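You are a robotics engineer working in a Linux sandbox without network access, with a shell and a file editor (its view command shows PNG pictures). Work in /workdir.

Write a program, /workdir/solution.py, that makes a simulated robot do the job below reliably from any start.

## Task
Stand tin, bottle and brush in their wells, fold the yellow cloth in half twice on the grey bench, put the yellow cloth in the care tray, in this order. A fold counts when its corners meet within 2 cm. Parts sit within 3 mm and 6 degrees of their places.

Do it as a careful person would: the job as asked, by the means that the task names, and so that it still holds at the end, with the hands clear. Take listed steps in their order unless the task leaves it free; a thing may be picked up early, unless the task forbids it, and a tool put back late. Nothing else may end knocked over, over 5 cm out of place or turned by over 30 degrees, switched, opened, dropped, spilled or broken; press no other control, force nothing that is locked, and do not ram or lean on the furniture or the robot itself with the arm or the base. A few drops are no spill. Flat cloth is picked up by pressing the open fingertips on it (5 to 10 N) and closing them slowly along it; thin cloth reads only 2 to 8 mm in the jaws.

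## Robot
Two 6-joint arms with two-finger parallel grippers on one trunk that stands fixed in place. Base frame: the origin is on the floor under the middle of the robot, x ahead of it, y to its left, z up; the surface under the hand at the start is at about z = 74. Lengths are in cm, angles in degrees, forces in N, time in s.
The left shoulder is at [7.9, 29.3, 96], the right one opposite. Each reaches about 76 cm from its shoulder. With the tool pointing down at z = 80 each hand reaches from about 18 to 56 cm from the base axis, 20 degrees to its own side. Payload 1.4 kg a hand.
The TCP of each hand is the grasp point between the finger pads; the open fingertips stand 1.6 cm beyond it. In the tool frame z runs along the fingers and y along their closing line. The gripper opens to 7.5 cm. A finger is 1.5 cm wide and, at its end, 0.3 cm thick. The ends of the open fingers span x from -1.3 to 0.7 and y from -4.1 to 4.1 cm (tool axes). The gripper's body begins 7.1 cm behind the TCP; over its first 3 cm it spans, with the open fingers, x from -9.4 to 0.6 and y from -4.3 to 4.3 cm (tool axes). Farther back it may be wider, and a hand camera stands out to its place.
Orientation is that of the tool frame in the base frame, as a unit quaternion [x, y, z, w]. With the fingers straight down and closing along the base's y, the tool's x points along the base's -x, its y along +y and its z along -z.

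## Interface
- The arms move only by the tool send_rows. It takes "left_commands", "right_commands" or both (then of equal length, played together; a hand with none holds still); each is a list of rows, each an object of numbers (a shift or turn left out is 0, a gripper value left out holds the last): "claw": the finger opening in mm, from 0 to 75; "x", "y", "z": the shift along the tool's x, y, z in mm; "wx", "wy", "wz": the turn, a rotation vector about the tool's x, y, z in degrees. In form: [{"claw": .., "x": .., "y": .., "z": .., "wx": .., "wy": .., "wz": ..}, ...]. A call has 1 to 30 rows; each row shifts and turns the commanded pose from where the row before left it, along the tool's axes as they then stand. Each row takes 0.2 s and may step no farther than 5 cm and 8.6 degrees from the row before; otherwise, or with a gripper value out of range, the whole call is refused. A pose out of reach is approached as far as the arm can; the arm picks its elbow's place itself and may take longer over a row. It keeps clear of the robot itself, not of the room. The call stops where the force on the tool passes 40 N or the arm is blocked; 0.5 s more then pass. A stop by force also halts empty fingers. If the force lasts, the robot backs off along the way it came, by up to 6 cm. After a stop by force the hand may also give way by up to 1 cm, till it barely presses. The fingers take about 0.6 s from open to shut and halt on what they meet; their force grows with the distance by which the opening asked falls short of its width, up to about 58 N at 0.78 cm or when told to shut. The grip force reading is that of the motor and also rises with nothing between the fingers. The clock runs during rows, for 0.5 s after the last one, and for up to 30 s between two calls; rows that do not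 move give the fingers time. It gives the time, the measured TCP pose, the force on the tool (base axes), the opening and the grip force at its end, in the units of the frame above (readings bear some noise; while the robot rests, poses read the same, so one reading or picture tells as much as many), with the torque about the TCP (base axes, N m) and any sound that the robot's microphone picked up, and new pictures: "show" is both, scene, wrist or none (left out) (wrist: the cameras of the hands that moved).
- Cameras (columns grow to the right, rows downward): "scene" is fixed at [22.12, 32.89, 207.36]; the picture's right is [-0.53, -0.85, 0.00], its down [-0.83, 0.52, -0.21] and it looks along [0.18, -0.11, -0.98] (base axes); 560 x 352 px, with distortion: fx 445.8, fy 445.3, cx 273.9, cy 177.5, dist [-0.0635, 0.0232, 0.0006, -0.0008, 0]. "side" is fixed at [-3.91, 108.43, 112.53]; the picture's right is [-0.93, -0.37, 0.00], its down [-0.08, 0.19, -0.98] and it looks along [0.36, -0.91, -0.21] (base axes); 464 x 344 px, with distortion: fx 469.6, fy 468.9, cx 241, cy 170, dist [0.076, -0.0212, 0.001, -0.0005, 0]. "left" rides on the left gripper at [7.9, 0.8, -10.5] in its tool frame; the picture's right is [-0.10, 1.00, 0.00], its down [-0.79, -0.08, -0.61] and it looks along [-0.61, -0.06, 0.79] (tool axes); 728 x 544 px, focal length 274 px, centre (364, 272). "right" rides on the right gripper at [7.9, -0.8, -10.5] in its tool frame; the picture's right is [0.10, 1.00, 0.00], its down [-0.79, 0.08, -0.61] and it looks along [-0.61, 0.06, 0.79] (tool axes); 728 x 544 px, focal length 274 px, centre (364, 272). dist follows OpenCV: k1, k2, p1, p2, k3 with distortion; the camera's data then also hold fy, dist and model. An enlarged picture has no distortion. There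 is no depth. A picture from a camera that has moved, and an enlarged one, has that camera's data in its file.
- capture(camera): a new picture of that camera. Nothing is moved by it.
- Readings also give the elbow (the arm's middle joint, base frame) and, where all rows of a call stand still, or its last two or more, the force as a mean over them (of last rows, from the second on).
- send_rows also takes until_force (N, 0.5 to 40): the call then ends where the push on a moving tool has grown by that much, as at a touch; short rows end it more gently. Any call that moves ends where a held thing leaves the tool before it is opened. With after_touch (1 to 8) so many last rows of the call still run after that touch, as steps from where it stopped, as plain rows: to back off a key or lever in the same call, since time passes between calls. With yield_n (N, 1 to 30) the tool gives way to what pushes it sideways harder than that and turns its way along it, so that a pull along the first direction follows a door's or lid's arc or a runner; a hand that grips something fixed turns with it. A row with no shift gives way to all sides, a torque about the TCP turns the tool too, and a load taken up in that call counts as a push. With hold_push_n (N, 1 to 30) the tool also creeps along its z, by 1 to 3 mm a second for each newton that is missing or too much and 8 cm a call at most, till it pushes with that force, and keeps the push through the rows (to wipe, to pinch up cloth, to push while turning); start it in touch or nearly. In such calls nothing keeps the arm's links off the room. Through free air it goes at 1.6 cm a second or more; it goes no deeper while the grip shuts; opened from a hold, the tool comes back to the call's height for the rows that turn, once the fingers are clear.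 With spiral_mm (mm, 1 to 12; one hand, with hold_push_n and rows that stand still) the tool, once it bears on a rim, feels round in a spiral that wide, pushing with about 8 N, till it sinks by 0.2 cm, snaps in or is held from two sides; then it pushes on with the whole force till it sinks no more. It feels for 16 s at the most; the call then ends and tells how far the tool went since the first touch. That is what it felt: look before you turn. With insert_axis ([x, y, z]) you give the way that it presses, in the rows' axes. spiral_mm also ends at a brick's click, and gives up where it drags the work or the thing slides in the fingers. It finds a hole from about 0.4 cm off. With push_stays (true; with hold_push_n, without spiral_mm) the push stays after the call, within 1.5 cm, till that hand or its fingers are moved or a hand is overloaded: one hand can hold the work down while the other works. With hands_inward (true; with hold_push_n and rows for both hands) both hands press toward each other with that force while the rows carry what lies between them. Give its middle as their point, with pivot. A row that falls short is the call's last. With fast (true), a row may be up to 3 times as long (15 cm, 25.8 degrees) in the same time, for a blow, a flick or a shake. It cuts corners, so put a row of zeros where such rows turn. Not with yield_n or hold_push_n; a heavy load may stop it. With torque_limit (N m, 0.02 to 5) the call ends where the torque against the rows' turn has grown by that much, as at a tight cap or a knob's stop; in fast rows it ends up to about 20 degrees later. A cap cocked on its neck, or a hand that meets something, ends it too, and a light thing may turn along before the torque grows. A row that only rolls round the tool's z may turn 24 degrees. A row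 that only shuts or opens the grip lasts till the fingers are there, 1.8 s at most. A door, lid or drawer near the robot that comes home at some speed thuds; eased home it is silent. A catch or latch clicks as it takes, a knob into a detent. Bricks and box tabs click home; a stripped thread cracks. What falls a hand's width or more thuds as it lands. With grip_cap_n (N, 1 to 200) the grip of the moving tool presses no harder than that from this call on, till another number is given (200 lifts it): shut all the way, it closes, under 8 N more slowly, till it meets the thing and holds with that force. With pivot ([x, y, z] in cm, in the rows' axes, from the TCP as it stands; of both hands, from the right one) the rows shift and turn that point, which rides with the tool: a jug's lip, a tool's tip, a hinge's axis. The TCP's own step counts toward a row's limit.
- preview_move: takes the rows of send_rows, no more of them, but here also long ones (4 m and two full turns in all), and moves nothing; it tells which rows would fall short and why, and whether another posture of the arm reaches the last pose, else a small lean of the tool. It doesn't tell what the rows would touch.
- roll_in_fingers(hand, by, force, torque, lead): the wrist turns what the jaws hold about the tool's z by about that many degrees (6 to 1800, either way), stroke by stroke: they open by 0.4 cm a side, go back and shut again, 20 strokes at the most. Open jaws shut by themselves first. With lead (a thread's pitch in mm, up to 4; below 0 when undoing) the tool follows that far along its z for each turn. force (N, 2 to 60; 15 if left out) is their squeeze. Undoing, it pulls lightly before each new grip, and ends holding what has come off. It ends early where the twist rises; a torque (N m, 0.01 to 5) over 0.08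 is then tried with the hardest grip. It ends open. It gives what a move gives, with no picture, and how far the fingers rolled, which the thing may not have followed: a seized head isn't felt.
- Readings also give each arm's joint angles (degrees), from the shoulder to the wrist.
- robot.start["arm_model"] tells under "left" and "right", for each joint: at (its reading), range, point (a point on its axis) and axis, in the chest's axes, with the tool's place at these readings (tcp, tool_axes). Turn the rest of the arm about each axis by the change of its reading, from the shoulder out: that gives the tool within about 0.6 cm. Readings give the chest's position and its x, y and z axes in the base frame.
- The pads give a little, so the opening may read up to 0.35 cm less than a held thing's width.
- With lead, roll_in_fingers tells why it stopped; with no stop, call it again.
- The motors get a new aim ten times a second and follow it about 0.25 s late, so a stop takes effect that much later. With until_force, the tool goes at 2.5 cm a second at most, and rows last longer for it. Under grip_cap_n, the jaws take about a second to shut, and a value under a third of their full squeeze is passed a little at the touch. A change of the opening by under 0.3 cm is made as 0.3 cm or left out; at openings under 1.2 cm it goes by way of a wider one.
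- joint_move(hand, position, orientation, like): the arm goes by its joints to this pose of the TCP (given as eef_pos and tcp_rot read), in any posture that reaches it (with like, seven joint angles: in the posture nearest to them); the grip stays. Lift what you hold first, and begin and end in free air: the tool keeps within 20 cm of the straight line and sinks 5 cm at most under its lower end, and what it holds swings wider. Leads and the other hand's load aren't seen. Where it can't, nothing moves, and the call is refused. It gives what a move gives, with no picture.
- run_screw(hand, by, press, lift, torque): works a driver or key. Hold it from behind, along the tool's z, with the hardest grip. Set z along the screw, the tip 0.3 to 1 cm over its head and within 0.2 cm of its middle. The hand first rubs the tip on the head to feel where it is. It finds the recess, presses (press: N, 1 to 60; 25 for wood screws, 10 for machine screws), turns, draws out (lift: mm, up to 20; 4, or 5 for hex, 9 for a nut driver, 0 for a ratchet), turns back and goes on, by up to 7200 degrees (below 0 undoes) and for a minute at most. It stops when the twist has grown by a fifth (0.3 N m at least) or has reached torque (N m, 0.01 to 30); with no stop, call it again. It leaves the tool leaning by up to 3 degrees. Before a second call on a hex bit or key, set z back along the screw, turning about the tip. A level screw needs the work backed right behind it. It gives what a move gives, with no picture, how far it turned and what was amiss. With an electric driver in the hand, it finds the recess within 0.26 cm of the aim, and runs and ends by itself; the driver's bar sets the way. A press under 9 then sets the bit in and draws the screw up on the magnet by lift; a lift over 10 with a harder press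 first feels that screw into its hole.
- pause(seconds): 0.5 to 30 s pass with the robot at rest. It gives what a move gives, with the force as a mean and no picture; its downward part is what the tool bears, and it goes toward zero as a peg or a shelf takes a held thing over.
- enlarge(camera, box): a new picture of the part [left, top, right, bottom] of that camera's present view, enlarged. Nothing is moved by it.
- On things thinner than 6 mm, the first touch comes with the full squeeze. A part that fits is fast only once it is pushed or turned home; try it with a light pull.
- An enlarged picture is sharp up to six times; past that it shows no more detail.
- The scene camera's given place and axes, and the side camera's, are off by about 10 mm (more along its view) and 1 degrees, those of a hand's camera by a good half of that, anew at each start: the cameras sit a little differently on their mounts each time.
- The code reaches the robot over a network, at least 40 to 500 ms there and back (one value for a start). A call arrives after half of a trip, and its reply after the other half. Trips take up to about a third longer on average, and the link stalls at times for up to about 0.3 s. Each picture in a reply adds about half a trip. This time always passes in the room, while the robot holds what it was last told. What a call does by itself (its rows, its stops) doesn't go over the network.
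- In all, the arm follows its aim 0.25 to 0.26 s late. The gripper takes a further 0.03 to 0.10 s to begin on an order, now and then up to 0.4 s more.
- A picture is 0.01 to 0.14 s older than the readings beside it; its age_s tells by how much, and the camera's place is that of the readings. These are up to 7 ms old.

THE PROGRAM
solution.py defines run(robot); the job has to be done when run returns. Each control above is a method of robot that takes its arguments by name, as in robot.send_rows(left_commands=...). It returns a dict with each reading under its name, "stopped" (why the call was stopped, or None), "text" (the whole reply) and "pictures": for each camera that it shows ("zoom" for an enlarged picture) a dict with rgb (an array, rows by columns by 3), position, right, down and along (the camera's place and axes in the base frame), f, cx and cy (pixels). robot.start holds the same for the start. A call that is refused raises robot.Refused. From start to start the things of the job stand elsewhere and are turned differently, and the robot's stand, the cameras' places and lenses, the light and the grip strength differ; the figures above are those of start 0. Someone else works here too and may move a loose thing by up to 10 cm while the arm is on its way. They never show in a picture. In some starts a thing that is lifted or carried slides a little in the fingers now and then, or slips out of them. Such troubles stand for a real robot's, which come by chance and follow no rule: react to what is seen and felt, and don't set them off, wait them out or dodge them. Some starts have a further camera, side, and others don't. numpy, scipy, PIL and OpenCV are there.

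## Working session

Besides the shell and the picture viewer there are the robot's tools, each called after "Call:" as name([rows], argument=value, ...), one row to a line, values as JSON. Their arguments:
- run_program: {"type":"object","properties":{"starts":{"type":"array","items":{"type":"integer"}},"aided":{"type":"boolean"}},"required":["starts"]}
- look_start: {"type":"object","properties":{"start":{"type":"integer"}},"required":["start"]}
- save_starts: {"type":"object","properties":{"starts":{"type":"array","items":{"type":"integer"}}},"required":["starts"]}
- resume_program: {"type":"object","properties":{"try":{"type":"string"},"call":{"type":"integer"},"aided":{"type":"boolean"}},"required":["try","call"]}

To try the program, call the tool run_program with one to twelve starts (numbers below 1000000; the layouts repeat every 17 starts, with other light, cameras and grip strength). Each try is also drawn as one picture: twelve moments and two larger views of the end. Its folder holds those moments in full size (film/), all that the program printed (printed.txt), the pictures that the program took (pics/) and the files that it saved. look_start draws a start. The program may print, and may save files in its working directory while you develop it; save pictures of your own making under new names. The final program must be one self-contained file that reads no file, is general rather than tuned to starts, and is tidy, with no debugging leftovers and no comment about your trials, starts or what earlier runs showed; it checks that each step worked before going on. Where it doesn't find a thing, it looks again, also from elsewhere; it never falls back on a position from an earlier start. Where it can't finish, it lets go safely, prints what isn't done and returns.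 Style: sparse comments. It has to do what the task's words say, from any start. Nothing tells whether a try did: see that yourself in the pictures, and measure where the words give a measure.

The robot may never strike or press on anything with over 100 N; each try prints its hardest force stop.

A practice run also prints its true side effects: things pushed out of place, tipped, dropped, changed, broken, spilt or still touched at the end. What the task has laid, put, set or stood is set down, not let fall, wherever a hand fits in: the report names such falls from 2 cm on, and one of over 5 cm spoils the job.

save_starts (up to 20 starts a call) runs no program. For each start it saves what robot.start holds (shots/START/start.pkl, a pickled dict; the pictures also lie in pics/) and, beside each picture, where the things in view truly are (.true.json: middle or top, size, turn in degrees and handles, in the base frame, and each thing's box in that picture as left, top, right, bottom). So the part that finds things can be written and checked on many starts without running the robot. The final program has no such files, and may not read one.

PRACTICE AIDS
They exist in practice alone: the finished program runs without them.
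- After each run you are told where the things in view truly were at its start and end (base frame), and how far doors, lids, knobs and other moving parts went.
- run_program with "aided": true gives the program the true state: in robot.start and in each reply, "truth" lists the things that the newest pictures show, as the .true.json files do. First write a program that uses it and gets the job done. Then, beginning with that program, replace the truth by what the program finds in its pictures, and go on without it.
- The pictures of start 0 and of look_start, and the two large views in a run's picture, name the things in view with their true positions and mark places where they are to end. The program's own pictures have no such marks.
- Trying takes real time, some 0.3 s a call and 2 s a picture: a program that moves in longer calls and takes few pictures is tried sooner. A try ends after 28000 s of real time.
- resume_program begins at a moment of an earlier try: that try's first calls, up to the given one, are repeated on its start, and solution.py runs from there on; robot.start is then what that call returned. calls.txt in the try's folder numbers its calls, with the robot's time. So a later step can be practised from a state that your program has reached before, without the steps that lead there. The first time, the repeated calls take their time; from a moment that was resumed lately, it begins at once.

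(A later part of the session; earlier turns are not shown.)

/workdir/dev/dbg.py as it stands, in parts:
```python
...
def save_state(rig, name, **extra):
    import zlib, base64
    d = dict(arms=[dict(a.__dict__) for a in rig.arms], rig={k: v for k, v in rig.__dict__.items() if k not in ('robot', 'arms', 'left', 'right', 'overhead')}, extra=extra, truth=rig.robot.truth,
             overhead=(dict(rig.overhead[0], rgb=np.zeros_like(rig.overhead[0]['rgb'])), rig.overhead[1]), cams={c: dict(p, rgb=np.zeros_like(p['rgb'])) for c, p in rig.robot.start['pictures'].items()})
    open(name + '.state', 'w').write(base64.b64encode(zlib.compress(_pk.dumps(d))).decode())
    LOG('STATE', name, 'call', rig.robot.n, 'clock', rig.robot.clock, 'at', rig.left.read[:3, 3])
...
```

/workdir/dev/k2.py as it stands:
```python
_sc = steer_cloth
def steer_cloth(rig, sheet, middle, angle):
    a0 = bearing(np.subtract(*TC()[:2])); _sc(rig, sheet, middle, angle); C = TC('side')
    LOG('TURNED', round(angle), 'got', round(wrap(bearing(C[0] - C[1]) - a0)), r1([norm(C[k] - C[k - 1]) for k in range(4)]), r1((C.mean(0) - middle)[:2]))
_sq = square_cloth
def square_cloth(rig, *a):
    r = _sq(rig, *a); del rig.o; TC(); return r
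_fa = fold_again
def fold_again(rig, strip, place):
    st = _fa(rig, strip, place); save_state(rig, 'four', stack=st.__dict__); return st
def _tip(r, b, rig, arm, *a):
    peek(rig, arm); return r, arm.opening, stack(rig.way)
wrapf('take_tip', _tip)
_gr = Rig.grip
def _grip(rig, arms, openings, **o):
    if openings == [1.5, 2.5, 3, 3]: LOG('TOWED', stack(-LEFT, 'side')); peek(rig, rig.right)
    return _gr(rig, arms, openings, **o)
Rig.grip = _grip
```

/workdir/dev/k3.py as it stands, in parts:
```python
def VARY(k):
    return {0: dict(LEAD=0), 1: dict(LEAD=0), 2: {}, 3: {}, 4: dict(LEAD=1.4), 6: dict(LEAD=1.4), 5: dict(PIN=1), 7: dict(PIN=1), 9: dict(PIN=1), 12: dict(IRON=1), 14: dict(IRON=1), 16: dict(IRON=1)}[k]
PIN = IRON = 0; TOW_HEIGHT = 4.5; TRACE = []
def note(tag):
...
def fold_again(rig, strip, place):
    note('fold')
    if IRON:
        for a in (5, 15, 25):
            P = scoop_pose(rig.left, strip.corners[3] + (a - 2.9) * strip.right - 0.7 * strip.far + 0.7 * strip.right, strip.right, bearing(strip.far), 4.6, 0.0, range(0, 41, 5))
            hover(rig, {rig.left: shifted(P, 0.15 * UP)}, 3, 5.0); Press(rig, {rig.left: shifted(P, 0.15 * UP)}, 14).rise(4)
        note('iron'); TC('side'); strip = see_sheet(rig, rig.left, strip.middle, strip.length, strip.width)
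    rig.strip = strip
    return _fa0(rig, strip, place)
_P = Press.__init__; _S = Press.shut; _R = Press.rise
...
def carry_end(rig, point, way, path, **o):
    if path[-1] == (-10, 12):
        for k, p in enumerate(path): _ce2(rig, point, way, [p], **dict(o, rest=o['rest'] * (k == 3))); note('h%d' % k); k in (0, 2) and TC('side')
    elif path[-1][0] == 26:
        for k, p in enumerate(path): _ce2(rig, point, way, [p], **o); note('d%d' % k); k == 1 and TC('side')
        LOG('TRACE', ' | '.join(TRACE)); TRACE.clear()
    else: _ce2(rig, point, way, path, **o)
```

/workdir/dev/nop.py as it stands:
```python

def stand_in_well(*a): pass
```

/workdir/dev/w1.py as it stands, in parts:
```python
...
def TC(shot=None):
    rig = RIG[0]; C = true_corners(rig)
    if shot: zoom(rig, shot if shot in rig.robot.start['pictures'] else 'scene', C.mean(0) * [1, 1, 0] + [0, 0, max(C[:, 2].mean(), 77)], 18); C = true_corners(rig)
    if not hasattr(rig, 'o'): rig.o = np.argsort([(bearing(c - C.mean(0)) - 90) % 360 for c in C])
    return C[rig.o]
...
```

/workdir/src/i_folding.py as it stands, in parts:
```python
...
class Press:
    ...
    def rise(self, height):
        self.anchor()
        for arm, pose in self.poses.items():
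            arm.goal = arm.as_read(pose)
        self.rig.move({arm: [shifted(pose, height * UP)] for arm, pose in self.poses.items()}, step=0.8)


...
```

View /workdir/t.png

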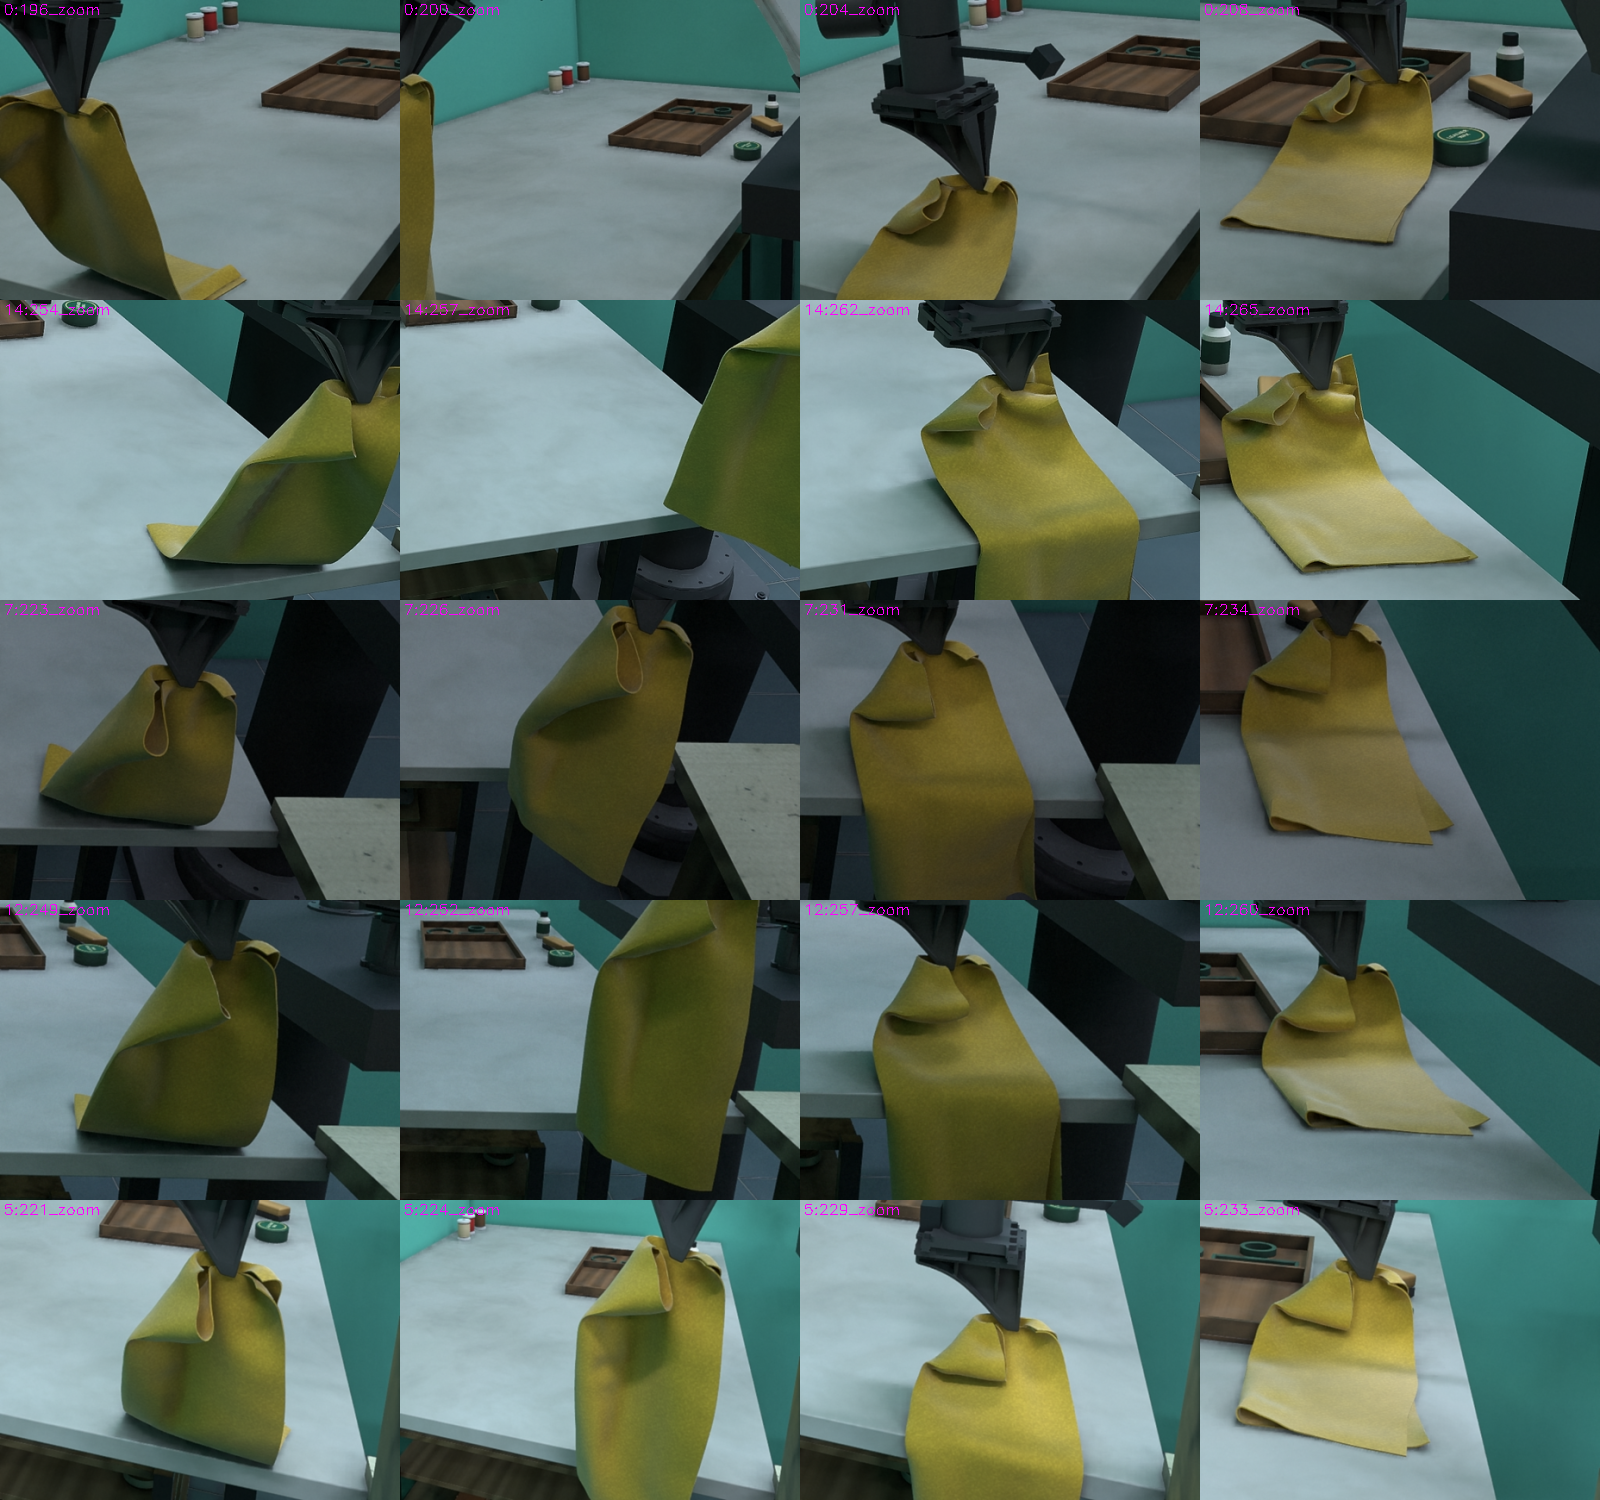

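```bash
cd /workdir && python3 - <<'E'
p='dev/k3.py'; s=open(p).read()
a=s.index('    return {0:'); b=s.index('PIN = IRON')
s=s[:a]+"    return dict(zip(('END_INSET', 'ASIDE'), {0: (6.5, -0.4), 1: (6.5, -0.4), 2: (6.5, -0.9), 3: (7.5, -0.4), 4: (7.5, -0.4), 6: (8.5, -0.4), 5: (8.5, -0.4), 7: (10, -0.4), 9: (4.5, -0.9), 12: (4.5, -0.9), 14: (4.5, -1.4), 16: (3.0, -0.9)}[k]))\n"+s[b:]
s=s.replace("    rig.strip = strip\n","    save_state(rig, 'strip', strip=strip.__dict__, place=place)\n")
s=s.replace("k in (0, 2) and TC('side')","k in (2,) and TC('side')").replace("; k == 1 and TC('side')","")
open(p,'w').write(s)
E
dev/build.sh dev/dbg.py dev/w1.py dev/nop.py dev/k2.py dev/k3.py; python3 -c "exec(open('/workdir/solution.py').read())"; cat dev/states.sh dev/ld2.py
```

```text
#!/bin/bash
# states.sh files... -> dev/states.py
echo "STATES = [" > dev/states.py; for f in "$@"; do echo "'$(cat $f)'," >> dev/states.py; done; echo "]" >> dev/states.py
exec(open('/workdir/dev/ld.py').read())
def loadall(run, s):
    d = f'/workdir/runs/{run}_start{s}'; S = pickle.load(open(d + '/shots.pkl', 'rb'))
    for tag in ('left', 'right'):
        fs = sorted(glob.glob(d + f'/pics/*_{tag}.png')); wr = [x for x in S if x['tag'] == tag]
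        for x, f in zip(wr, fs[len(fs) - len(wr):]): x['file'] = f
    return S
def vw(x):
    j = json.load(open(x['file'][:-3] + 'json')); j['rgb'] = np.array(Image.open(x['file']).convert('RGB')); x['pic'] = j
    return view_of(x)
def corners(x): return apply(x['TW'], x['truth']['yellow cloth']['own_corners'])
def callno(run, s, tag, k=0):
    import re
    last = 0; out = []
    for l in open(f'/workdir/runs/{run}_start{s}/dbg.txt'):
        m = re.match(r'  #(\d+)', l)
        if m: last = int(m.group(1))
        if l.startswith(tag): out.append(last)
    return out[k]
```

Call:
run_program(starts=[0,1,2,3,4,5,6,7,9,12,14,16], aided=true)

```text
start 0: the program ran to its end; ended at 306 s after 241 calls; force stops 0; side effects: none; picture: runs/053_start0/film.png
truly, at the start (base frame, cm): green wax tin middle [28.4, 0.7, 75.2], turned -108.0 degrees; wooden polishing brush middle [29.3, -17.4, 75.4], turned 47.0 degrees; leather cream bottle middle [30.2, -25.4, 77.4], turned -87.0 degrees; yellow cloth middle [41.6, 27.6, 74.1], its own corners [[28.5, 45.5, 74.1], [23.9, 15.6, 74.1], [53.9, 10.4, 74.1], [58.4, 40.3, 74.1]], 100% lying open; grey bench top [63.8, 0.3, 74.0], turned -90.0 degrees; care tray top [47.5, -7.0, 74.6], turned -90.0 degrees; wooden care tray middle [47.5, -14.2, 75.2], turned -90.0 degrees
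truly, at the end (base frame, cm): green wax tin middle [28.4, 0.7, 75.2], turned -108.0 degrees; wooden polishing brush middle [29.3, -17.4, 75.4], turned 47.0 degrees; leather cream bottle middle [30.2, -25.4, 77.4], turned -87.0 degrees; yellow cloth middle [47.5, -8.3, 75.3], its own corners [[37.7, -3.4, 76.0], [39.0, -1.4, 74.7], [40.7, -2.1, 75.1], [43.0, -0.8, 75.1]], 27% lying open; grey bench top [63.8, 0.3, 74.0], turned -90.0 degrees; care tray top [47.5, -7.0, 74.6], turned -90.0 degrees; wooden care tray middle [47.5, -14.2, 75.2], turned -90.0 degrees

start 1: the program ran to its end; ended at 333 s after 242 calls; force stops 0; side effects: none; picture: runs/053_start1/film.png
truly, at the start (base frame, cm): green wax tin middle [38.7, -9.0, 75.2], turned -86.0 degrees; wooden polishing brush middle [40.3, -30.0, 75.4], turned 2.0 degrees; leather cream bottle middle [38.3, -39.3, 77.4], turned -66.0 degrees; yellow cloth middle [53.2, 15.3, 74.1], its own corners [[37.3, 30.7, 74.1], [37.8, 0.5, 74.1], [68.2, 0.4, 74.1], [67.6, 30.7, 74.1]], 100% lying open; grey bench top [73.7, -9.7, 74.0], turned -90.0 degrees; care tray top [57.5, -17.0, 74.6], turned -90.0 degrees; wooden care tray middle [57.5, -24.2, 75.2], turned -90.0 degrees
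truly, at the end (base frame, cm): green wax tin middle [38.7, -9.0, 75.2], turned -86.0 degrees; wooden polishing brush middle [40.3, -30.0, 75.4], turned 2.0 degrees; leather cream bottle middle [38.3, -39.3, 77.4], turned -66.0 degrees; yellow cloth middle [59.5, -15.1, 75.3], its own corners [[53.3, -6.6, 77.2], [58.2, -6.6, 77.1], [54.3, -7.6, 75.4], [53.9, -7.2, 76.3]], 28% lying open; grey bench top [73.7, -9.7, 74.0], turned -90.0 degrees; care tray top [57.5, -17.0, 74.6], turned -90.0 degrees; glue brush middle [14.2, 70.6, 76.3], turned -170.0 degrees; white charger middle [27.7, 81.8, 86.6], turned -90.0 degrees; glue-caked board middle [-8.3, 79.6, 77.0], turned -179.0 degrees; wooden care tray middle [57.5, -24.2, 75.2], turned -90.0 degrees

start 2: the program ran to its end; ended at 355 s after 227 calls; force stops 0; side effects: none; picture: runs/053_start2/film.png
truly, at the start (base frame, cm): green wax tin middle [35.9, -5.9, 75.2], turned -87.0 degrees; wooden polishing brush middle [34.9, -18.1, 75.4], turned 150.0 degrees; leather cream bottle middle [33.8, -34.1, 77.4], turned -108.0 degrees; yellow cloth middle [53.1, 21.5, 74.1], its own corners [[38.0, 37.8, 74.1], [36.9, 7.5, 74.1], [67.3, 5.8, 74.1], [68.4, 36.1, 74.1]], 100% lying open; grey bench top [68.7, -4.7, 74.0], turned -90.0 degrees; care tray top [52.5, -12.0, 74.6], turned -90.0 degrees; wooden care tray middle [52.5, -19.2, 75.2], turned -90.0 degrees
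truly, at the end (base frame, cm): green wax tin middle [35.9, -5.9, 75.2], turned -87.0 degrees; wooden polishing brush middle [34.9, -18.1, 75.4], turned 150.0 degrees; leather cream bottle middle [33.8, -34.1, 77.4], turned -108.0 degrees; yellow cloth middle [53.5, -11.9, 75.3], its own corners [[46.3, -4.3, 74.7], [52.8, -2.8, 74.8], [48.7, -7.7, 75.0], [47.3, -6.9, 74.9]], 28% lying open; grey bench top [68.7, -4.7, 74.0], turned -90.0 degrees; care tray top [52.5, -12.0, 74.6], turned -90.0 degrees; glue brush middle [9.2, 75.6, 76.3], turned -170.0 degrees; white charger middle [22.7, 86.8, 86.6], turned -90.0 degrees; wooden care tray middle [52.5, -19.2, 75.2], turned -90.0 degrees
truly, parts that move: brown mailer right front ear turns from 90 (shut) to 0 (open) degrees: -0 at the start, -0 to -0 on the way, -0 at the end; brown mailer front wall turns from 90 (shut) to 0 (open) degrees: 0 at the start, 0 to 0 on the way, 0 at the end; brown mailer right inner wall turns from 90 (shut) to 0 (open) degrees: 0 at the start, 0 to 0 on the way, 0 at the end

start 3: the program ran to its end; ended at 354 s after 238 calls; force stops 0; side effects: none; picture: runs/053_start3/film.png
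truly, at the start (base frame, cm): green wax tin middle [37.1, -15.5, 75.2], turned -101.0 degrees; wooden polishing brush middle [39.1, -28.6, 75.4], turned -126.0 degrees; leather cream bottle middle [42.6, -36.1, 77.4], turned -73.0 degrees; yellow cloth middle [54.0, 18.8, 74.1], its own corners [[37.0, 33.1, 74.1], [39.7, 2.9, 74.1], [70.0, 5.0, 74.1], [67.3, 35.2, 74.1]], 100% lying open; grey bench top [73.7, -9.7, 74.0], turned -90.0 degrees; care tray top [57.5, -17.0, 74.6], turned -90.0 degrees; wooden care tray middle [57.5, -24.2, 75.2], turned -90.0 degrees
truly, at the end (base frame, cm): green wax tin middle [37.1, -15.5, 75.2], turned -101.0 degrees; wooden polishing brush middle [39.1, -28.6, 75.4], turned -126.0 degrees; leather cream bottle middle [42.6, -36.1, 77.4], turned -73.0 degrees; yellow cloth middle [59.2, -17.4, 75.3], its own corners [[50.4, -12.3, 76.2], [53.4, -9.0, 74.7], [53.8, -10.5, 75.1], [54.1, -10.1, 76.7]], 25% lying open; grey bench top [73.7, -9.7, 74.0], turned -90.0 degrees; care tray top [57.5, -17.0, 74.6], turned -90.0 degrees; glue brush middle [14.2, 70.6, 76.3], turned -170.0 degrees; white charger middle [27.7, 81.8, 86.6], turned -90.0 degrees; crusted glue pot middle [-8.1, 79.6, 81.3], turned 180.0 degrees; glue-caked board middle [-8.3, 79.6, 77.0], turned -179.0 degrees; wooden care tray middle [57.5, -24.2, 75.2], turned -90.0 degrees

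start 4: the program ran to its end; ended at 362 s after 237 calls; force stops 0; side effects: none; picture: runs/053_start4/film.png
truly, at the start (base frame, cm): green wax tin middle [39.8, -11.7, 75.2], turned -80.0 degrees; wooden polishing brush middle [40.3, -25.4, 75.4], turned -136.0 degrees; leather cream bottle middle [42.4, -36.7, 77.4], turned -73.0 degrees; yellow cloth middle [53.2, 19.4, 74.1], its own corners [[37.5, 35.1, 74.1], [37.6, 4.8, 74.1], [67.9, 4.3, 74.1], [67.9, 34.5, 74.1]], 100% lying open; grey bench top [73.7, -9.7, 74.0], turned -90.0 degrees; care tray top [57.5, -17.0, 74.6], turned -90.0 degrees; wooden care tray middle [57.5, -24.2, 75.2], turned -90.0 degrees
truly, at the end (base frame, cm): green wax tin middle [39.8, -11.7, 75.2], turned -80.0 degrees; wooden polishing brush middle [40.3, -25.4, 75.4], turned -136.0 degrees; leather cream bottle middle [42.4, -36.7, 77.4], turned -73.0 degrees; yellow cloth middle [59.6, -15.5, 75.2], its own corners [[52.1, -8.6, 74.7], [53.5, -8.0, 74.9], [52.0, -9.3, 74.8], [51.2, -10.2, 74.7]], 26% lying open; grey bench top [73.7, -9.7, 74.0], turned -90.0 degrees; care tray top [57.5, -17.0, 74.6], turned -90.0 degrees; glue brush middle [14.2, 70.6, 76.3], turned -170.0 degrees; white charger middle [27.7, 81.8, 86.6], turned -90.0 degrees; crusted glue pot middle [-8.1, 79.6, 81.3], turned 180.0 degrees; wooden care tray middle [57.5, -24.2, 75.2], turned -90.0 degrees; glue-caked board middle [-8.3, 79.6, 77.0], turned -179.0 degrees

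start 5: the program ran to its end; ended at 310 s after 239 calls; force stops 0; side effects: none; picture: runs/053_start5/film.png
truly, at the start (base frame, cm): green wax tin middle [39.3, -16.3, 75.2], turned -105.0 degrees; wooden polishing brush middle [40.0, -29.9, 75.4], turned 47.0 degrees; leather cream bottle middle [40.9, -39.4, 77.4], turned -84.0 degrees; yellow cloth middle [54.2, 11.4, 74.1], its own corners [[38.5, 27.0, 74.1], [38.6, -3.2, 74.1], [69.0, -3.7, 74.1], [68.9, 26.6, 74.1]], 100% lying open; grey bench top [73.7, -9.7, 74.0], turned -90.0 degrees; care tray top [57.5, -17.0, 74.6], turned -90.0 degrees
truly, at the end (base frame, cm): green wax tin middle [39.3, -16.3, 75.2], turned -105.0 degrees; wooden polishing brush middle [40.0, -29.9, 75.4], turned 47.0 degrees; leather cream bottle middle [40.9, -39.4, 77.4], turned -84.0 degrees; yellow cloth middle [59.6, -15.9, 75.2], its own corners [[54.2, -6.9, 76.7], [57.0, -6.9, 76.5], [59.8, -14.4, 74.9], [57.3, -11.9, 74.9]], 27% lying open; grey bench top [73.7, -9.7, 74.0], turned -90.0 degrees; care tray top [57.5, -17.0, 74.6], turned -90.0 degrees; glue brush middle [14.2, 70.6, 76.3], turned -170.0 degrees; white charger middle [27.7, 81.8, 86.6], turned -90.0 degrees; crusted glue pot middle [-8.1, 79.6, 81.3], turned 180.0 degrees; glue-caked board middle [-8.3, 79.6, 77.0], turned -179.0 degrees

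start 6: the program ran to its end; ended at 364 s after 257 calls; force stops 0; side effects: none; picture: runs/053_start6/film.png
truly, at the start (base frame, cm): green wax tin middle [35.3, -5.2, 75.2], turned -113.0 degrees; wooden polishing brush middle [34.1, -18.5, 75.4], turned -114.0 degrees; leather cream bottle middle [36.0, -28.0, 77.4], turned -86.0 degrees; yellow cloth middle [53.0, 25.0, 74.1], its own corners [[33.6, 35.8, 74.1], [42.0, 6.7, 74.1], [71.3, 14.5, 74.1], [63.0, 43.6, 74.1]], 100% lying open; grey bench top [68.8, 0.3, 74.0], turned -90.0 degrees; care tray top [52.5, -7.0, 74.6], turned -90.0 degrees; wooden care tray middle [52.5, -14.2, 75.2], turned -90.0 degrees
truly, at the end (base frame, cm): green wax tin middle [35.3, -5.2, 75.2], turned -113.0 degrees; wooden polishing brush middle [34.1, -18.5, 75.4], turned -114.0 degrees; leather cream bottle middle [36.0, -28.0, 77.4], turned -86.0 degrees; yellow cloth middle [51.7, -7.6, 75.1], its own corners [[42.7, -2.8, 75.9], [43.1, -2.7, 75.8], [42.8, -3.4, 75.9], [42.7, -5.6, 75.7]], 26% lying open; grey bench top [68.8, 0.3, 74.0], turned -90.0 degrees; care tray top [52.5, -7.0, 74.6], turned -90.0 degrees

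start 7: the program ran to its end; ended at 337 s after 255 calls; force stops 0; side effects: none; picture: runs/053_start7/film.png
truly, at the start (base frame, cm): green wax tin middle [39.6, -16.5, 75.2], turned -90.0 degrees; wooden polishing brush middle [39.1, -28.1, 75.4], turned 129.0 degrees; leather cream bottle middle [39.2, -36.9, 77.4], turned -101.0 degrees; yellow cloth middle [55.9, 14.1, 74.1], its own corners [[36.8, 25.4, 74.1], [44.4, -3.9, 74.1], [74.0, 3.2, 74.1], [66.4, 32.5, 74.1]], 100% lying open; grey bench top [73.7, -9.7, 74.0], turned -90.0 degrees; care tray top [57.5, -17.0, 74.6], turned -90.0 degrees
truly, at the end (base frame, cm): green wax tin middle [39.6, -16.5, 75.2], turned -90.0 degrees; wooden polishing brush middle [39.1, -28.1, 75.4], turned 129.0 degrees; leather cream bottle middle [39.2, -36.9, 77.4], turned -101.0 degrees; yellow cloth middle [55.9, -18.1, 75.3], its own corners [[47.6, -12.7, 76.8], [47.8, -12.4, 76.3], [54.5, -16.4, 75.1], [51.7, -15.4, 74.9]], 25% lying open; grey bench top [73.7, -9.7, 74.0], turned -90.0 degrees; care tray top [57.5, -17.0, 74.6], turned -90.0 degrees; glue brush middle [14.2, 70.6, 76.3], turned -170.0 degrees; white charger middle [27.7, 81.8, 86.6], turned -90.0 degrees; crusted glue pot middle [-8.1, 79.6, 81.3], turned 180.0 degrees; glue-caked board middle [-8.3, 79.6, 77.0], turned -179.0 degrees; wooden care tray middle [57.5, -24.2, 75.2], turned -90.0 degrees

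start 9: the program ran to its end; ended at 368 s after 231 calls; force stops 0; side effects: none; picture: runs/053_start9/film.png
truly, at the start (base frame, cm): green wax tin middle [27.8, -16.7, 75.2], turned -108.0 degrees; wooden polishing brush middle [30.3, -30.4, 75.4], turned 147.0 degrees; leather cream bottle middle [28.3, -40.7, 77.4], turned -88.0 degrees; yellow cloth middle [46.8, 11.5, 74.1], its own corners [[34.3, 29.8, 74.1], [28.7, 0.1, 74.1], [58.5, -6.1, 74.1], [64.0, 23.6, 74.1]], 100% lying open; grey bench top [63.7, -14.7, 74.0], turned -90.0 degrees; care tray top [47.5, -22.0, 74.6], turned -90.0 degrees; wooden care tray middle [47.5, -29.2, 75.2], turned -90.0 degrees
truly, at the end (base frame, cm): green wax tin middle [27.8, -16.7, 75.2], turned -108.0 degrees; wooden polishing brush middle [30.3, -30.4, 75.4], turned 147.0 degrees; leather cream bottle middle [28.3, -40.7, 77.4], turned -88.0 degrees; yellow cloth middle [48.4, -21.4, 75.5], its own corners [[41.8, -12.3, 74.9], [48.8, -13.1, 74.9], [42.8, -13.6, 74.9], [41.2, -14.1, 74.7]], 25% lying open; grey bench top [63.7, -14.7, 74.0], turned -90.0 degrees; care tray top [47.5, -22.0, 74.6], turned -90.0 degrees; glue brush middle [4.2, 65.6, 76.3], turned -170.0 degrees; wooden care tray middle [47.5, -29.2, 75.2], turned -90.0 degrees; crusted glue pot middle [-18.1, 74.6, 81.3], turned 180.0 degrees; thread spool middle [15.4, 93.3, 79.6], turned 180.0 degrees; glue-caked board middle [-18.3, 74.6, 77.0], turned -179.0 degrees

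start 12: the program ran to its end; ended at 344 s after 238 calls; force stops 0; side effects: none; picture: runs/053_start12/film.png
truly, at the start (base frame, cm): green wax tin middle [28.6, -11.1, 75.2], turned -91.0 degrees; wooden polishing brush middle [27.0, -20.4, 75.4], turned -164.0 degrees; leather cream bottle middle [27.4, -34.0, 77.4], turned -68.0 degrees; yellow cloth middle [40.5, 13.2, 74.1], its own corners [[24.7, 28.8, 74.1], [25.0, -1.5, 74.1], [55.3, -1.8, 74.1], [55.1, 28.5, 74.1]], 100% lying open; grey bench top [63.7, -9.7, 74.0], turned -90.0 degrees; care tray top [47.5, -17.0, 74.6], turned -90.0 degrees; wooden care tray middle [47.5, -24.2, 75.2], turned -90.0 degrees
truly, at the end (base frame, cm): green wax tin middle [28.6, -11.1, 75.2], turned -91.0 degrees; wooden polishing brush middle [27.0, -20.4, 75.4], turned -164.0 degrees; leather cream bottle middle [27.4, -34.0, 77.4], turned -68.0 degrees; yellow cloth middle [48.1, -16.9, 75.2], its own corners [[41.4, -8.4, 75.5], [45.8, -7.1, 74.7], [40.9, -10.6, 75.2], [39.7, -10.9, 74.7]], 29% lying open; grey bench top [63.7, -9.7, 74.0], turned -90.0 degrees; care tray top [47.5, -17.0, 74.6], turned -90.0 degrees; white charger middle [17.7, 81.8, 86.6], turned -90.0 degrees; wooden care tray middle [47.5, -24.2, 75.2], turned -90.0 degrees

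start 14: the program ran to its end; ended at 393 s after 238 calls; force stops 0; side effects: none; picture: runs/053_start14/film.png
truly, at the start (base frame, cm): green wax tin middle [34.4, -5.9, 75.2], turned -117.0 degrees; wooden polishing brush middle [36.1, -17.8, 75.4], turned -19.0 degrees; leather cream bottle middle [37.7, -32.2, 77.4], turned -96.0 degrees; yellow cloth middle [48.2, 19.6, 74.1], its own corners [[31.8, 34.5, 74.1], [33.3, 4.3, 74.1], [63.7, 5.2, 74.1], [62.1, 35.5, 74.1]], 100% lying open; grey bench top [68.7, -4.7, 74.0], turned -90.0 degrees; care tray top [52.5, -12.0, 74.6], turned -90.0 degrees; wooden care tray middle [52.5, -19.2, 75.2], turned -90.0 degrees
truly, at the end (base frame, cm): green wax tin middle [34.4, -5.9, 75.2], turned -117.0 degrees; wooden polishing brush middle [36.1, -17.8, 75.4], turned -19.0 degrees; leather cream bottle middle [37.7, -32.2, 77.4], turned -96.0 degrees; yellow cloth middle [54.0, -12.2, 75.2], its own corners [[50.0, -2.5, 74.8], [51.1, -3.1, 74.9], [49.3, -3.7, 74.9], [46.9, -4.9, 74.7]], 27% lying open; grey bench top [68.7, -4.7, 74.0], turned -90.0 degrees; care tray top [52.5, -12.0, 74.6], turned -90.0 degrees; glue brush middle [9.2, 75.6, 76.3], turned -170.0 degrees; white charger middle [22.7, 86.8, 86.6], turned -90.0 degrees; wooden care tray middle [52.5, -19.2, 75.2], turned -90.0 degrees

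start 16: the program ran to its end; ended at 378 s after 242 calls; force stops 0; side effects: none; picture: runs/053_start16/film.png
truly, at the start (base frame, cm): green wax tin middle [40.1, -14.1, 75.2], turned -82.0 degrees; wooden polishing brush middle [39.8, -29.2, 75.4], turned -110.0 degrees; leather cream bottle middle [41.8, -39.3, 77.4], turned -67.0 degrees; yellow cloth middle [57.4, 11.6, 74.1], its own corners [[41.8, 27.4, 74.1], [41.7, -2.9, 74.1], [72.0, -3.6, 74.1], [72.2, 26.6, 74.1]], 100% lying open; grey bench top [73.7, -14.7, 74.0], turned -90.0 degrees; care tray top [57.5, -22.0, 74.6], turned -90.0 degrees; wooden care tray middle [57.5, -29.2, 75.2], turned -90.0 degrees
truly, at the end (base frame, cm): green wax tin middle [40.1, -14.1, 75.2], turned -82.0 degrees; wooden polishing brush middle [39.8, -29.2, 75.4], turned -110.0 degrees; leather cream bottle middle [41.8, -39.3, 77.4], turned -67.0 degrees; yellow cloth middle [57.9, -23.6, 75.3], its own corners [[50.7, -16.4, 74.9], [51.8, -16.3, 74.8], [51.5, -16.4, 75.0], [49.9, -17.7, 74.7]], 25% lying open; grey bench top [73.7, -14.7, 74.0], turned -90.0 degrees; care tray top [57.5, -22.0, 74.6], turned -90.0 degrees; wooden care tray middle [57.5, -29.2, 75.2], turned -90.0 degrees
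```

```bash
cd /workdir && cat > dev/ksum.sh <<'E'
#!/bin/bash
for d in $(ls -d runs/$1_start* | sort -t t -k3 -n); do echo "== ${d#*start} $(grep '^V ' $d/dbg.txt)"; grep -E "^(${2:-LAY_IN_TWO|TRACE|LAY_IN_FOUR|IS_IN}|UNF|PRINT Not)|Error" $d/dbg.txt | sed -E 's/[][(),{}:]//g; s/ True//; s/LAY_IN_//; s/IS_IN_//; s/TRACE.*rise[^|]*\| h0[^|]*\| h1[^|]*\|//; s/\| d0[^|]*\| d1[^|]*//' | tr -d "'" | cut -c1-150; done
E
chmod +x dev/ksum.sh; dev/ksum.sh 053
```

```text
== 0 V END_INSET=6.5 ASIDE=-0.4
TWO 2.6 1.0 0.2 2.8 -1.9 -0.1
 h2 -1.4 0.2 0.9 | h3 -0.2 -0.4 1.4 | d2 -2.1 -1.8 0.8
FOUR hT -0.1 2.5 0.8 hB 1.1 0.7 0.7 fT 2.1 -1.9 0.7 max 4.9 dir -91
TRAY hT -0.6 4.0 0.4 hB 0.7 1.7 0.4 fT 2.0 -1.3 1.3 max 6.0 at -7.4 12.3 1.2
== 1 V END_INSET=6.5 ASIDE=-0.4
TWO 0.4 -0.6 0.4 0.8 -0.1 0.2
 h2 -0.7 0.5 0.4 | h3 -0.7 -2.7 1.4 | d2 -1.8 -3.8 1.3
FOUR hT 2.6 -3.3 0.4 hB 3.3 -2.9 0.2 fT 2.2 -4.3 0.0 max 4.8 dir -97
TRAY False hT 0.6 -4.3 -0.8 hB 1.0 -3.9 -1.7 fT -0.0 -4.9 0.1 max 4.9 at -2.6 17.2 2.5
PRINT Not done put the cloth in the tray the cloth does not lie within the tray.
== 2 V END_INSET=6.5 ASIDE=-0.9
TWO -1.3 -2.0 0.0 1.0 -1.1 0.1
 h2 1.8 -3.0 0.7 | h3 -0.4 -5.0 1.1 | d2 -2.1 -5.6 1.4
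FOUR hT 4.2 -3.9 0.2 hB 5.7 -3.0 0.5 fT 1.8 -6.1 0.4 max 6.5 dir -90
TRAY hT 4.2 -5.5 0.1 hB 4.9 -4.0 0.2 fT 1.6 -6.5 -0.1 max 6.9 at -3.7 13.8 0.9
== 3 V END_INSET=7.5 ASIDE=-0.4
TWO 1.9 -0.0 0.2 -2.2 -0.1 1.8
 h2 -1.4 -0.5 1.0 | h3 -4.8 -3.3 2.3 | d2 -2.8 -3.4 1.5
FOUR hT 1.0 1.9 0.7 hB 2.1 3.3 0.2 fT 3.4 -2.8 1.5 max 6.4 dir -105
TRAY False hT 1.1 0.7 2.0 hB 1.5 0.4 0.4 fT 3.3 -3.0 1.5 max 4.7 at -4.6 13.7 1.7
PRINT Not done put the cloth in the tray the cloth does not lie within the tray.
== 4 V END_INSET=7.5 ASIDE=-0.4
TWO 0.2 -1.1 0.6 0.8 -0.5 0.2
 h2 -0.8 -2.2 0.0 | h3 -2.8 -1.6 0.7 | d2 -0.4 -1.3 0.6
FOUR hT 3.0 -0.2 0.0 hB 2.2 1.1 0.1 fT 0.7 -1.4 -0.2 max 3.0 dir -96
TRAY hT 2.3 -2.3 -0.2 hB 1.3 -1.5 -0.1 fT 0.6 -1.4 -0.2 max 3.2 at -5.3 15.2 0.8
== 5 V END_INSET=8.5 ASIDE=-0.4
TWO 0.4 -0.6 0.4 0.2 -0.2 0.1
 h2 -1.7 -2.7 -0.1 | h3 -1.9 -4.1 1.0 | d2 -1.2 -2.2 1.3
FOUR hT 5.6 4.1 0.2 hB 6.5 6.2 0.2 fT 1.6 -2.0 1.3 max 9.6 dir -100
TRAY hT 5.0 0.3 -1.6 hB 7.5 2.8 -1.6 fT -0.0 -2.8 0.2 max 9.5 at -0.4 14.2 1.8
== 6 V END_INSET=8.5 ASIDE=-0.4
TWO 0.5 -0.9 0.4 0.7 -0.4 0.2
 h2 -0.1 -1.5 -0.3 | h3 -0.3 -1.4 0.0 | d2 0.2 -0.7 0.1
FOUR hT 2.0 1.5 0.0 hB 0.5 0.7 0.4 fT -0.1 -0.7 0.0 max 3.0 dir -94
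TRAY hT 2.9 -0.4 -0.1 hB 0.7 -0.3 0.1 fT 0.1 -0.4 0.1 max 2.9 at -9.7 10.6 1.8
== 7 V END_INSET=10 ASIDE=-0.4
TWO 0.6 -0.7 0.5 0.6 -0.3 0.2
 h2 -0.9 -1.4 0.2 | h3 -1.2 -0.5 0.3 | d2 -0.2 -0.8 0.3
TRACE h0 -1.2 -0.9 0.0 | h1 -1.8 -1.0 -0.1 | h2 -0.9 -1.5 0.0 | h3 -2.2 -0.4 0.1 | d2 -0.1 -0.9 0.1
FOUR hT 4.2 3.6 0.0 hB 5.5 6.1 0.3 fT 0.1 -1.0 0.1 max 8.9 dir -90
TRAY hT 3.0 3.9 -1.4 hB 3.9 6.7 -1.2 fT 0.3 -0.2 0.5 max 8.0 at -7.1 10.0 1.8
== 9 V END_INSET=4.5 ASIDE=-0.9
TWO -0.6 -1.2 0.2 0.6 -0.6 0.0
 h2 -3.5 -3.8 0.3 | h3 -1.0 -4.4 1.8 | d2 -1.4 -6.5 1.3
FOUR hT 1.1 -7.2 0.5 hB 1.1 -6.0 0.3 fT 0.3 -7.0 0.4 max 7.3 dir -89
TRAY hT 1.2 -7.6 -0.2 hB 0.6 -6.0 0.0 fT -0.7 -7.0 0.0 max 7.7 at -3.9 15.9 0.9
== 12 V END_INSET=4.5 ASIDE=-0.9
TWO -1.1 -1.8 0.0 0.7 -0.8 0.1
 h2 0.0 0.3 1.6 | h3 -1.4 -2.0 2.0 | d2 -2.5 -3.4 1.2
FOUR hT 5.6 -3.9 0.0 hB 5.0 -3.9 0.2 fT 2.9 -3.4 0.7 max 6.8 dir -102
TRAY hT 3.8 -6.1 0.0 hB 3.5 -4.9 0.5 fT 1.3 -4.4 0.8 max 7.2 at -5.6 14.9 1.0
== 14 V END_INSET=4.5 ASIDE=-1.4
TWO -1.3 -2.5 0.1 1.4 -1.5 0.1
 h2 0.1 1.4 -0.3 | h3 -0.0 0.8 -0.5 | d2 0.1 -0.9 0.1
FOUR hT 3.4 -3.4 -0.1 hB 1.1 -1.7 -0.2 fT -0.0 -0.9 0.0 max 4.8 dir -96
TRAY hT 1.8 -4.2 -0.2 hB 0.6 -1.8 0.0 fT -0.6 -1.1 -0.1 max 4.6 at -3.2 15.7 0.8
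== 16 V END_INSET=3.0 ASIDE=-0.9
TWO -0.7 -1.4 0.0 0.8 -0.8 0.1
 h2 -2.3 0.8 -0.9 | h3 -1.8 -0.4 -0.5 | d2 0.1 -0.8 0.2
FOUR hT 1.1 -2.0 0.3 hB 0.6 -0.9 0.1 fT -0.1 -0.8 -0.1 max 2.3 dir -100
TRAY hT 1.4 -1.9 -0.1 hB 0.1 -0.3 0.2 fT 0.1 -1.1 0.1 max 2.4 at -6.5 12.5 0.9
```

```bash
cd /workdir; ls; ls dev src runs | head -120; wc -l src/*.py
```

```text
bak
dev
insp.py
m_left0.png
m_left1.png
m_right0.png
m_right1.png
m_scene0.png
m_scene1.png
pics
runs
shots
solution.py
src
start0
t.png
t1.png
t2.png
t3.png
dev:
IM.pkl
X.pkl
after.py
after2.py
base.py
build.sh
c1.py
c2.py
cal.pkl
cal2.pkl
cl0.py
cl1.py
cl2.py
cl3.py
cl4.py
cl5.py
cl6.py
cl7.py
cl8.py
dbg.py
fit0.py
k1.py
k2.py
k3.py
ksum.sh
last.py
ld.py
ld2.py
lib0.py
mont.py
nop.py
obs0.pkl
p1.py
p2.py
pick.py
pnp0.py
psum.sh
states.py
states.sh
sum.sh
t1.py
t10.py
t11.py
t12.py
t13.py
t14.py
t15.py
t16.py
t17.py
t18.py
t19.py
t2.py
t20.py
t21.py
t22.py
t23.py
t24.py
t25.py
t3.py
t4.py
t5.py
t6.py
t7.py
t8.py
t9.py
t_inner.py
t_steer.py
tile.py
v1.py
v2.py
v3.py
v4.py
v5.py
v6.py
v7.py
v8.py
v9.py
w1.py
wsum.sh
x1.py
x10.py
x11.py
x12.py
x13.py
x14.py
x15.py
x16.py
x2.py
x3.py
x4.py
x5.py
x6.py
x7.py
x8.py
x9.py
y1.py
y2.py
y3.py
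y4.py

runs:
002_start0
003_start0
004_start0
005_start0
006_start0
007_start0
007_start11
007_start13
007_start2
007_start6
007_start9
008_start0
008_start4
008_start9
009_start0
009_start9
010_start0
010_start12
  103 src/a_geometry.py
  161 src/b_pictures.py
   73 src/c_tray.py
  205 src/d_arm.py
  207 src/e_rig.py
  120 src/f_parts.py
  265 src/g_handling.py
   87 src/h_cloth.py
  455 src/i_folding.py
   56 src/j_job.py
 1732 total
```

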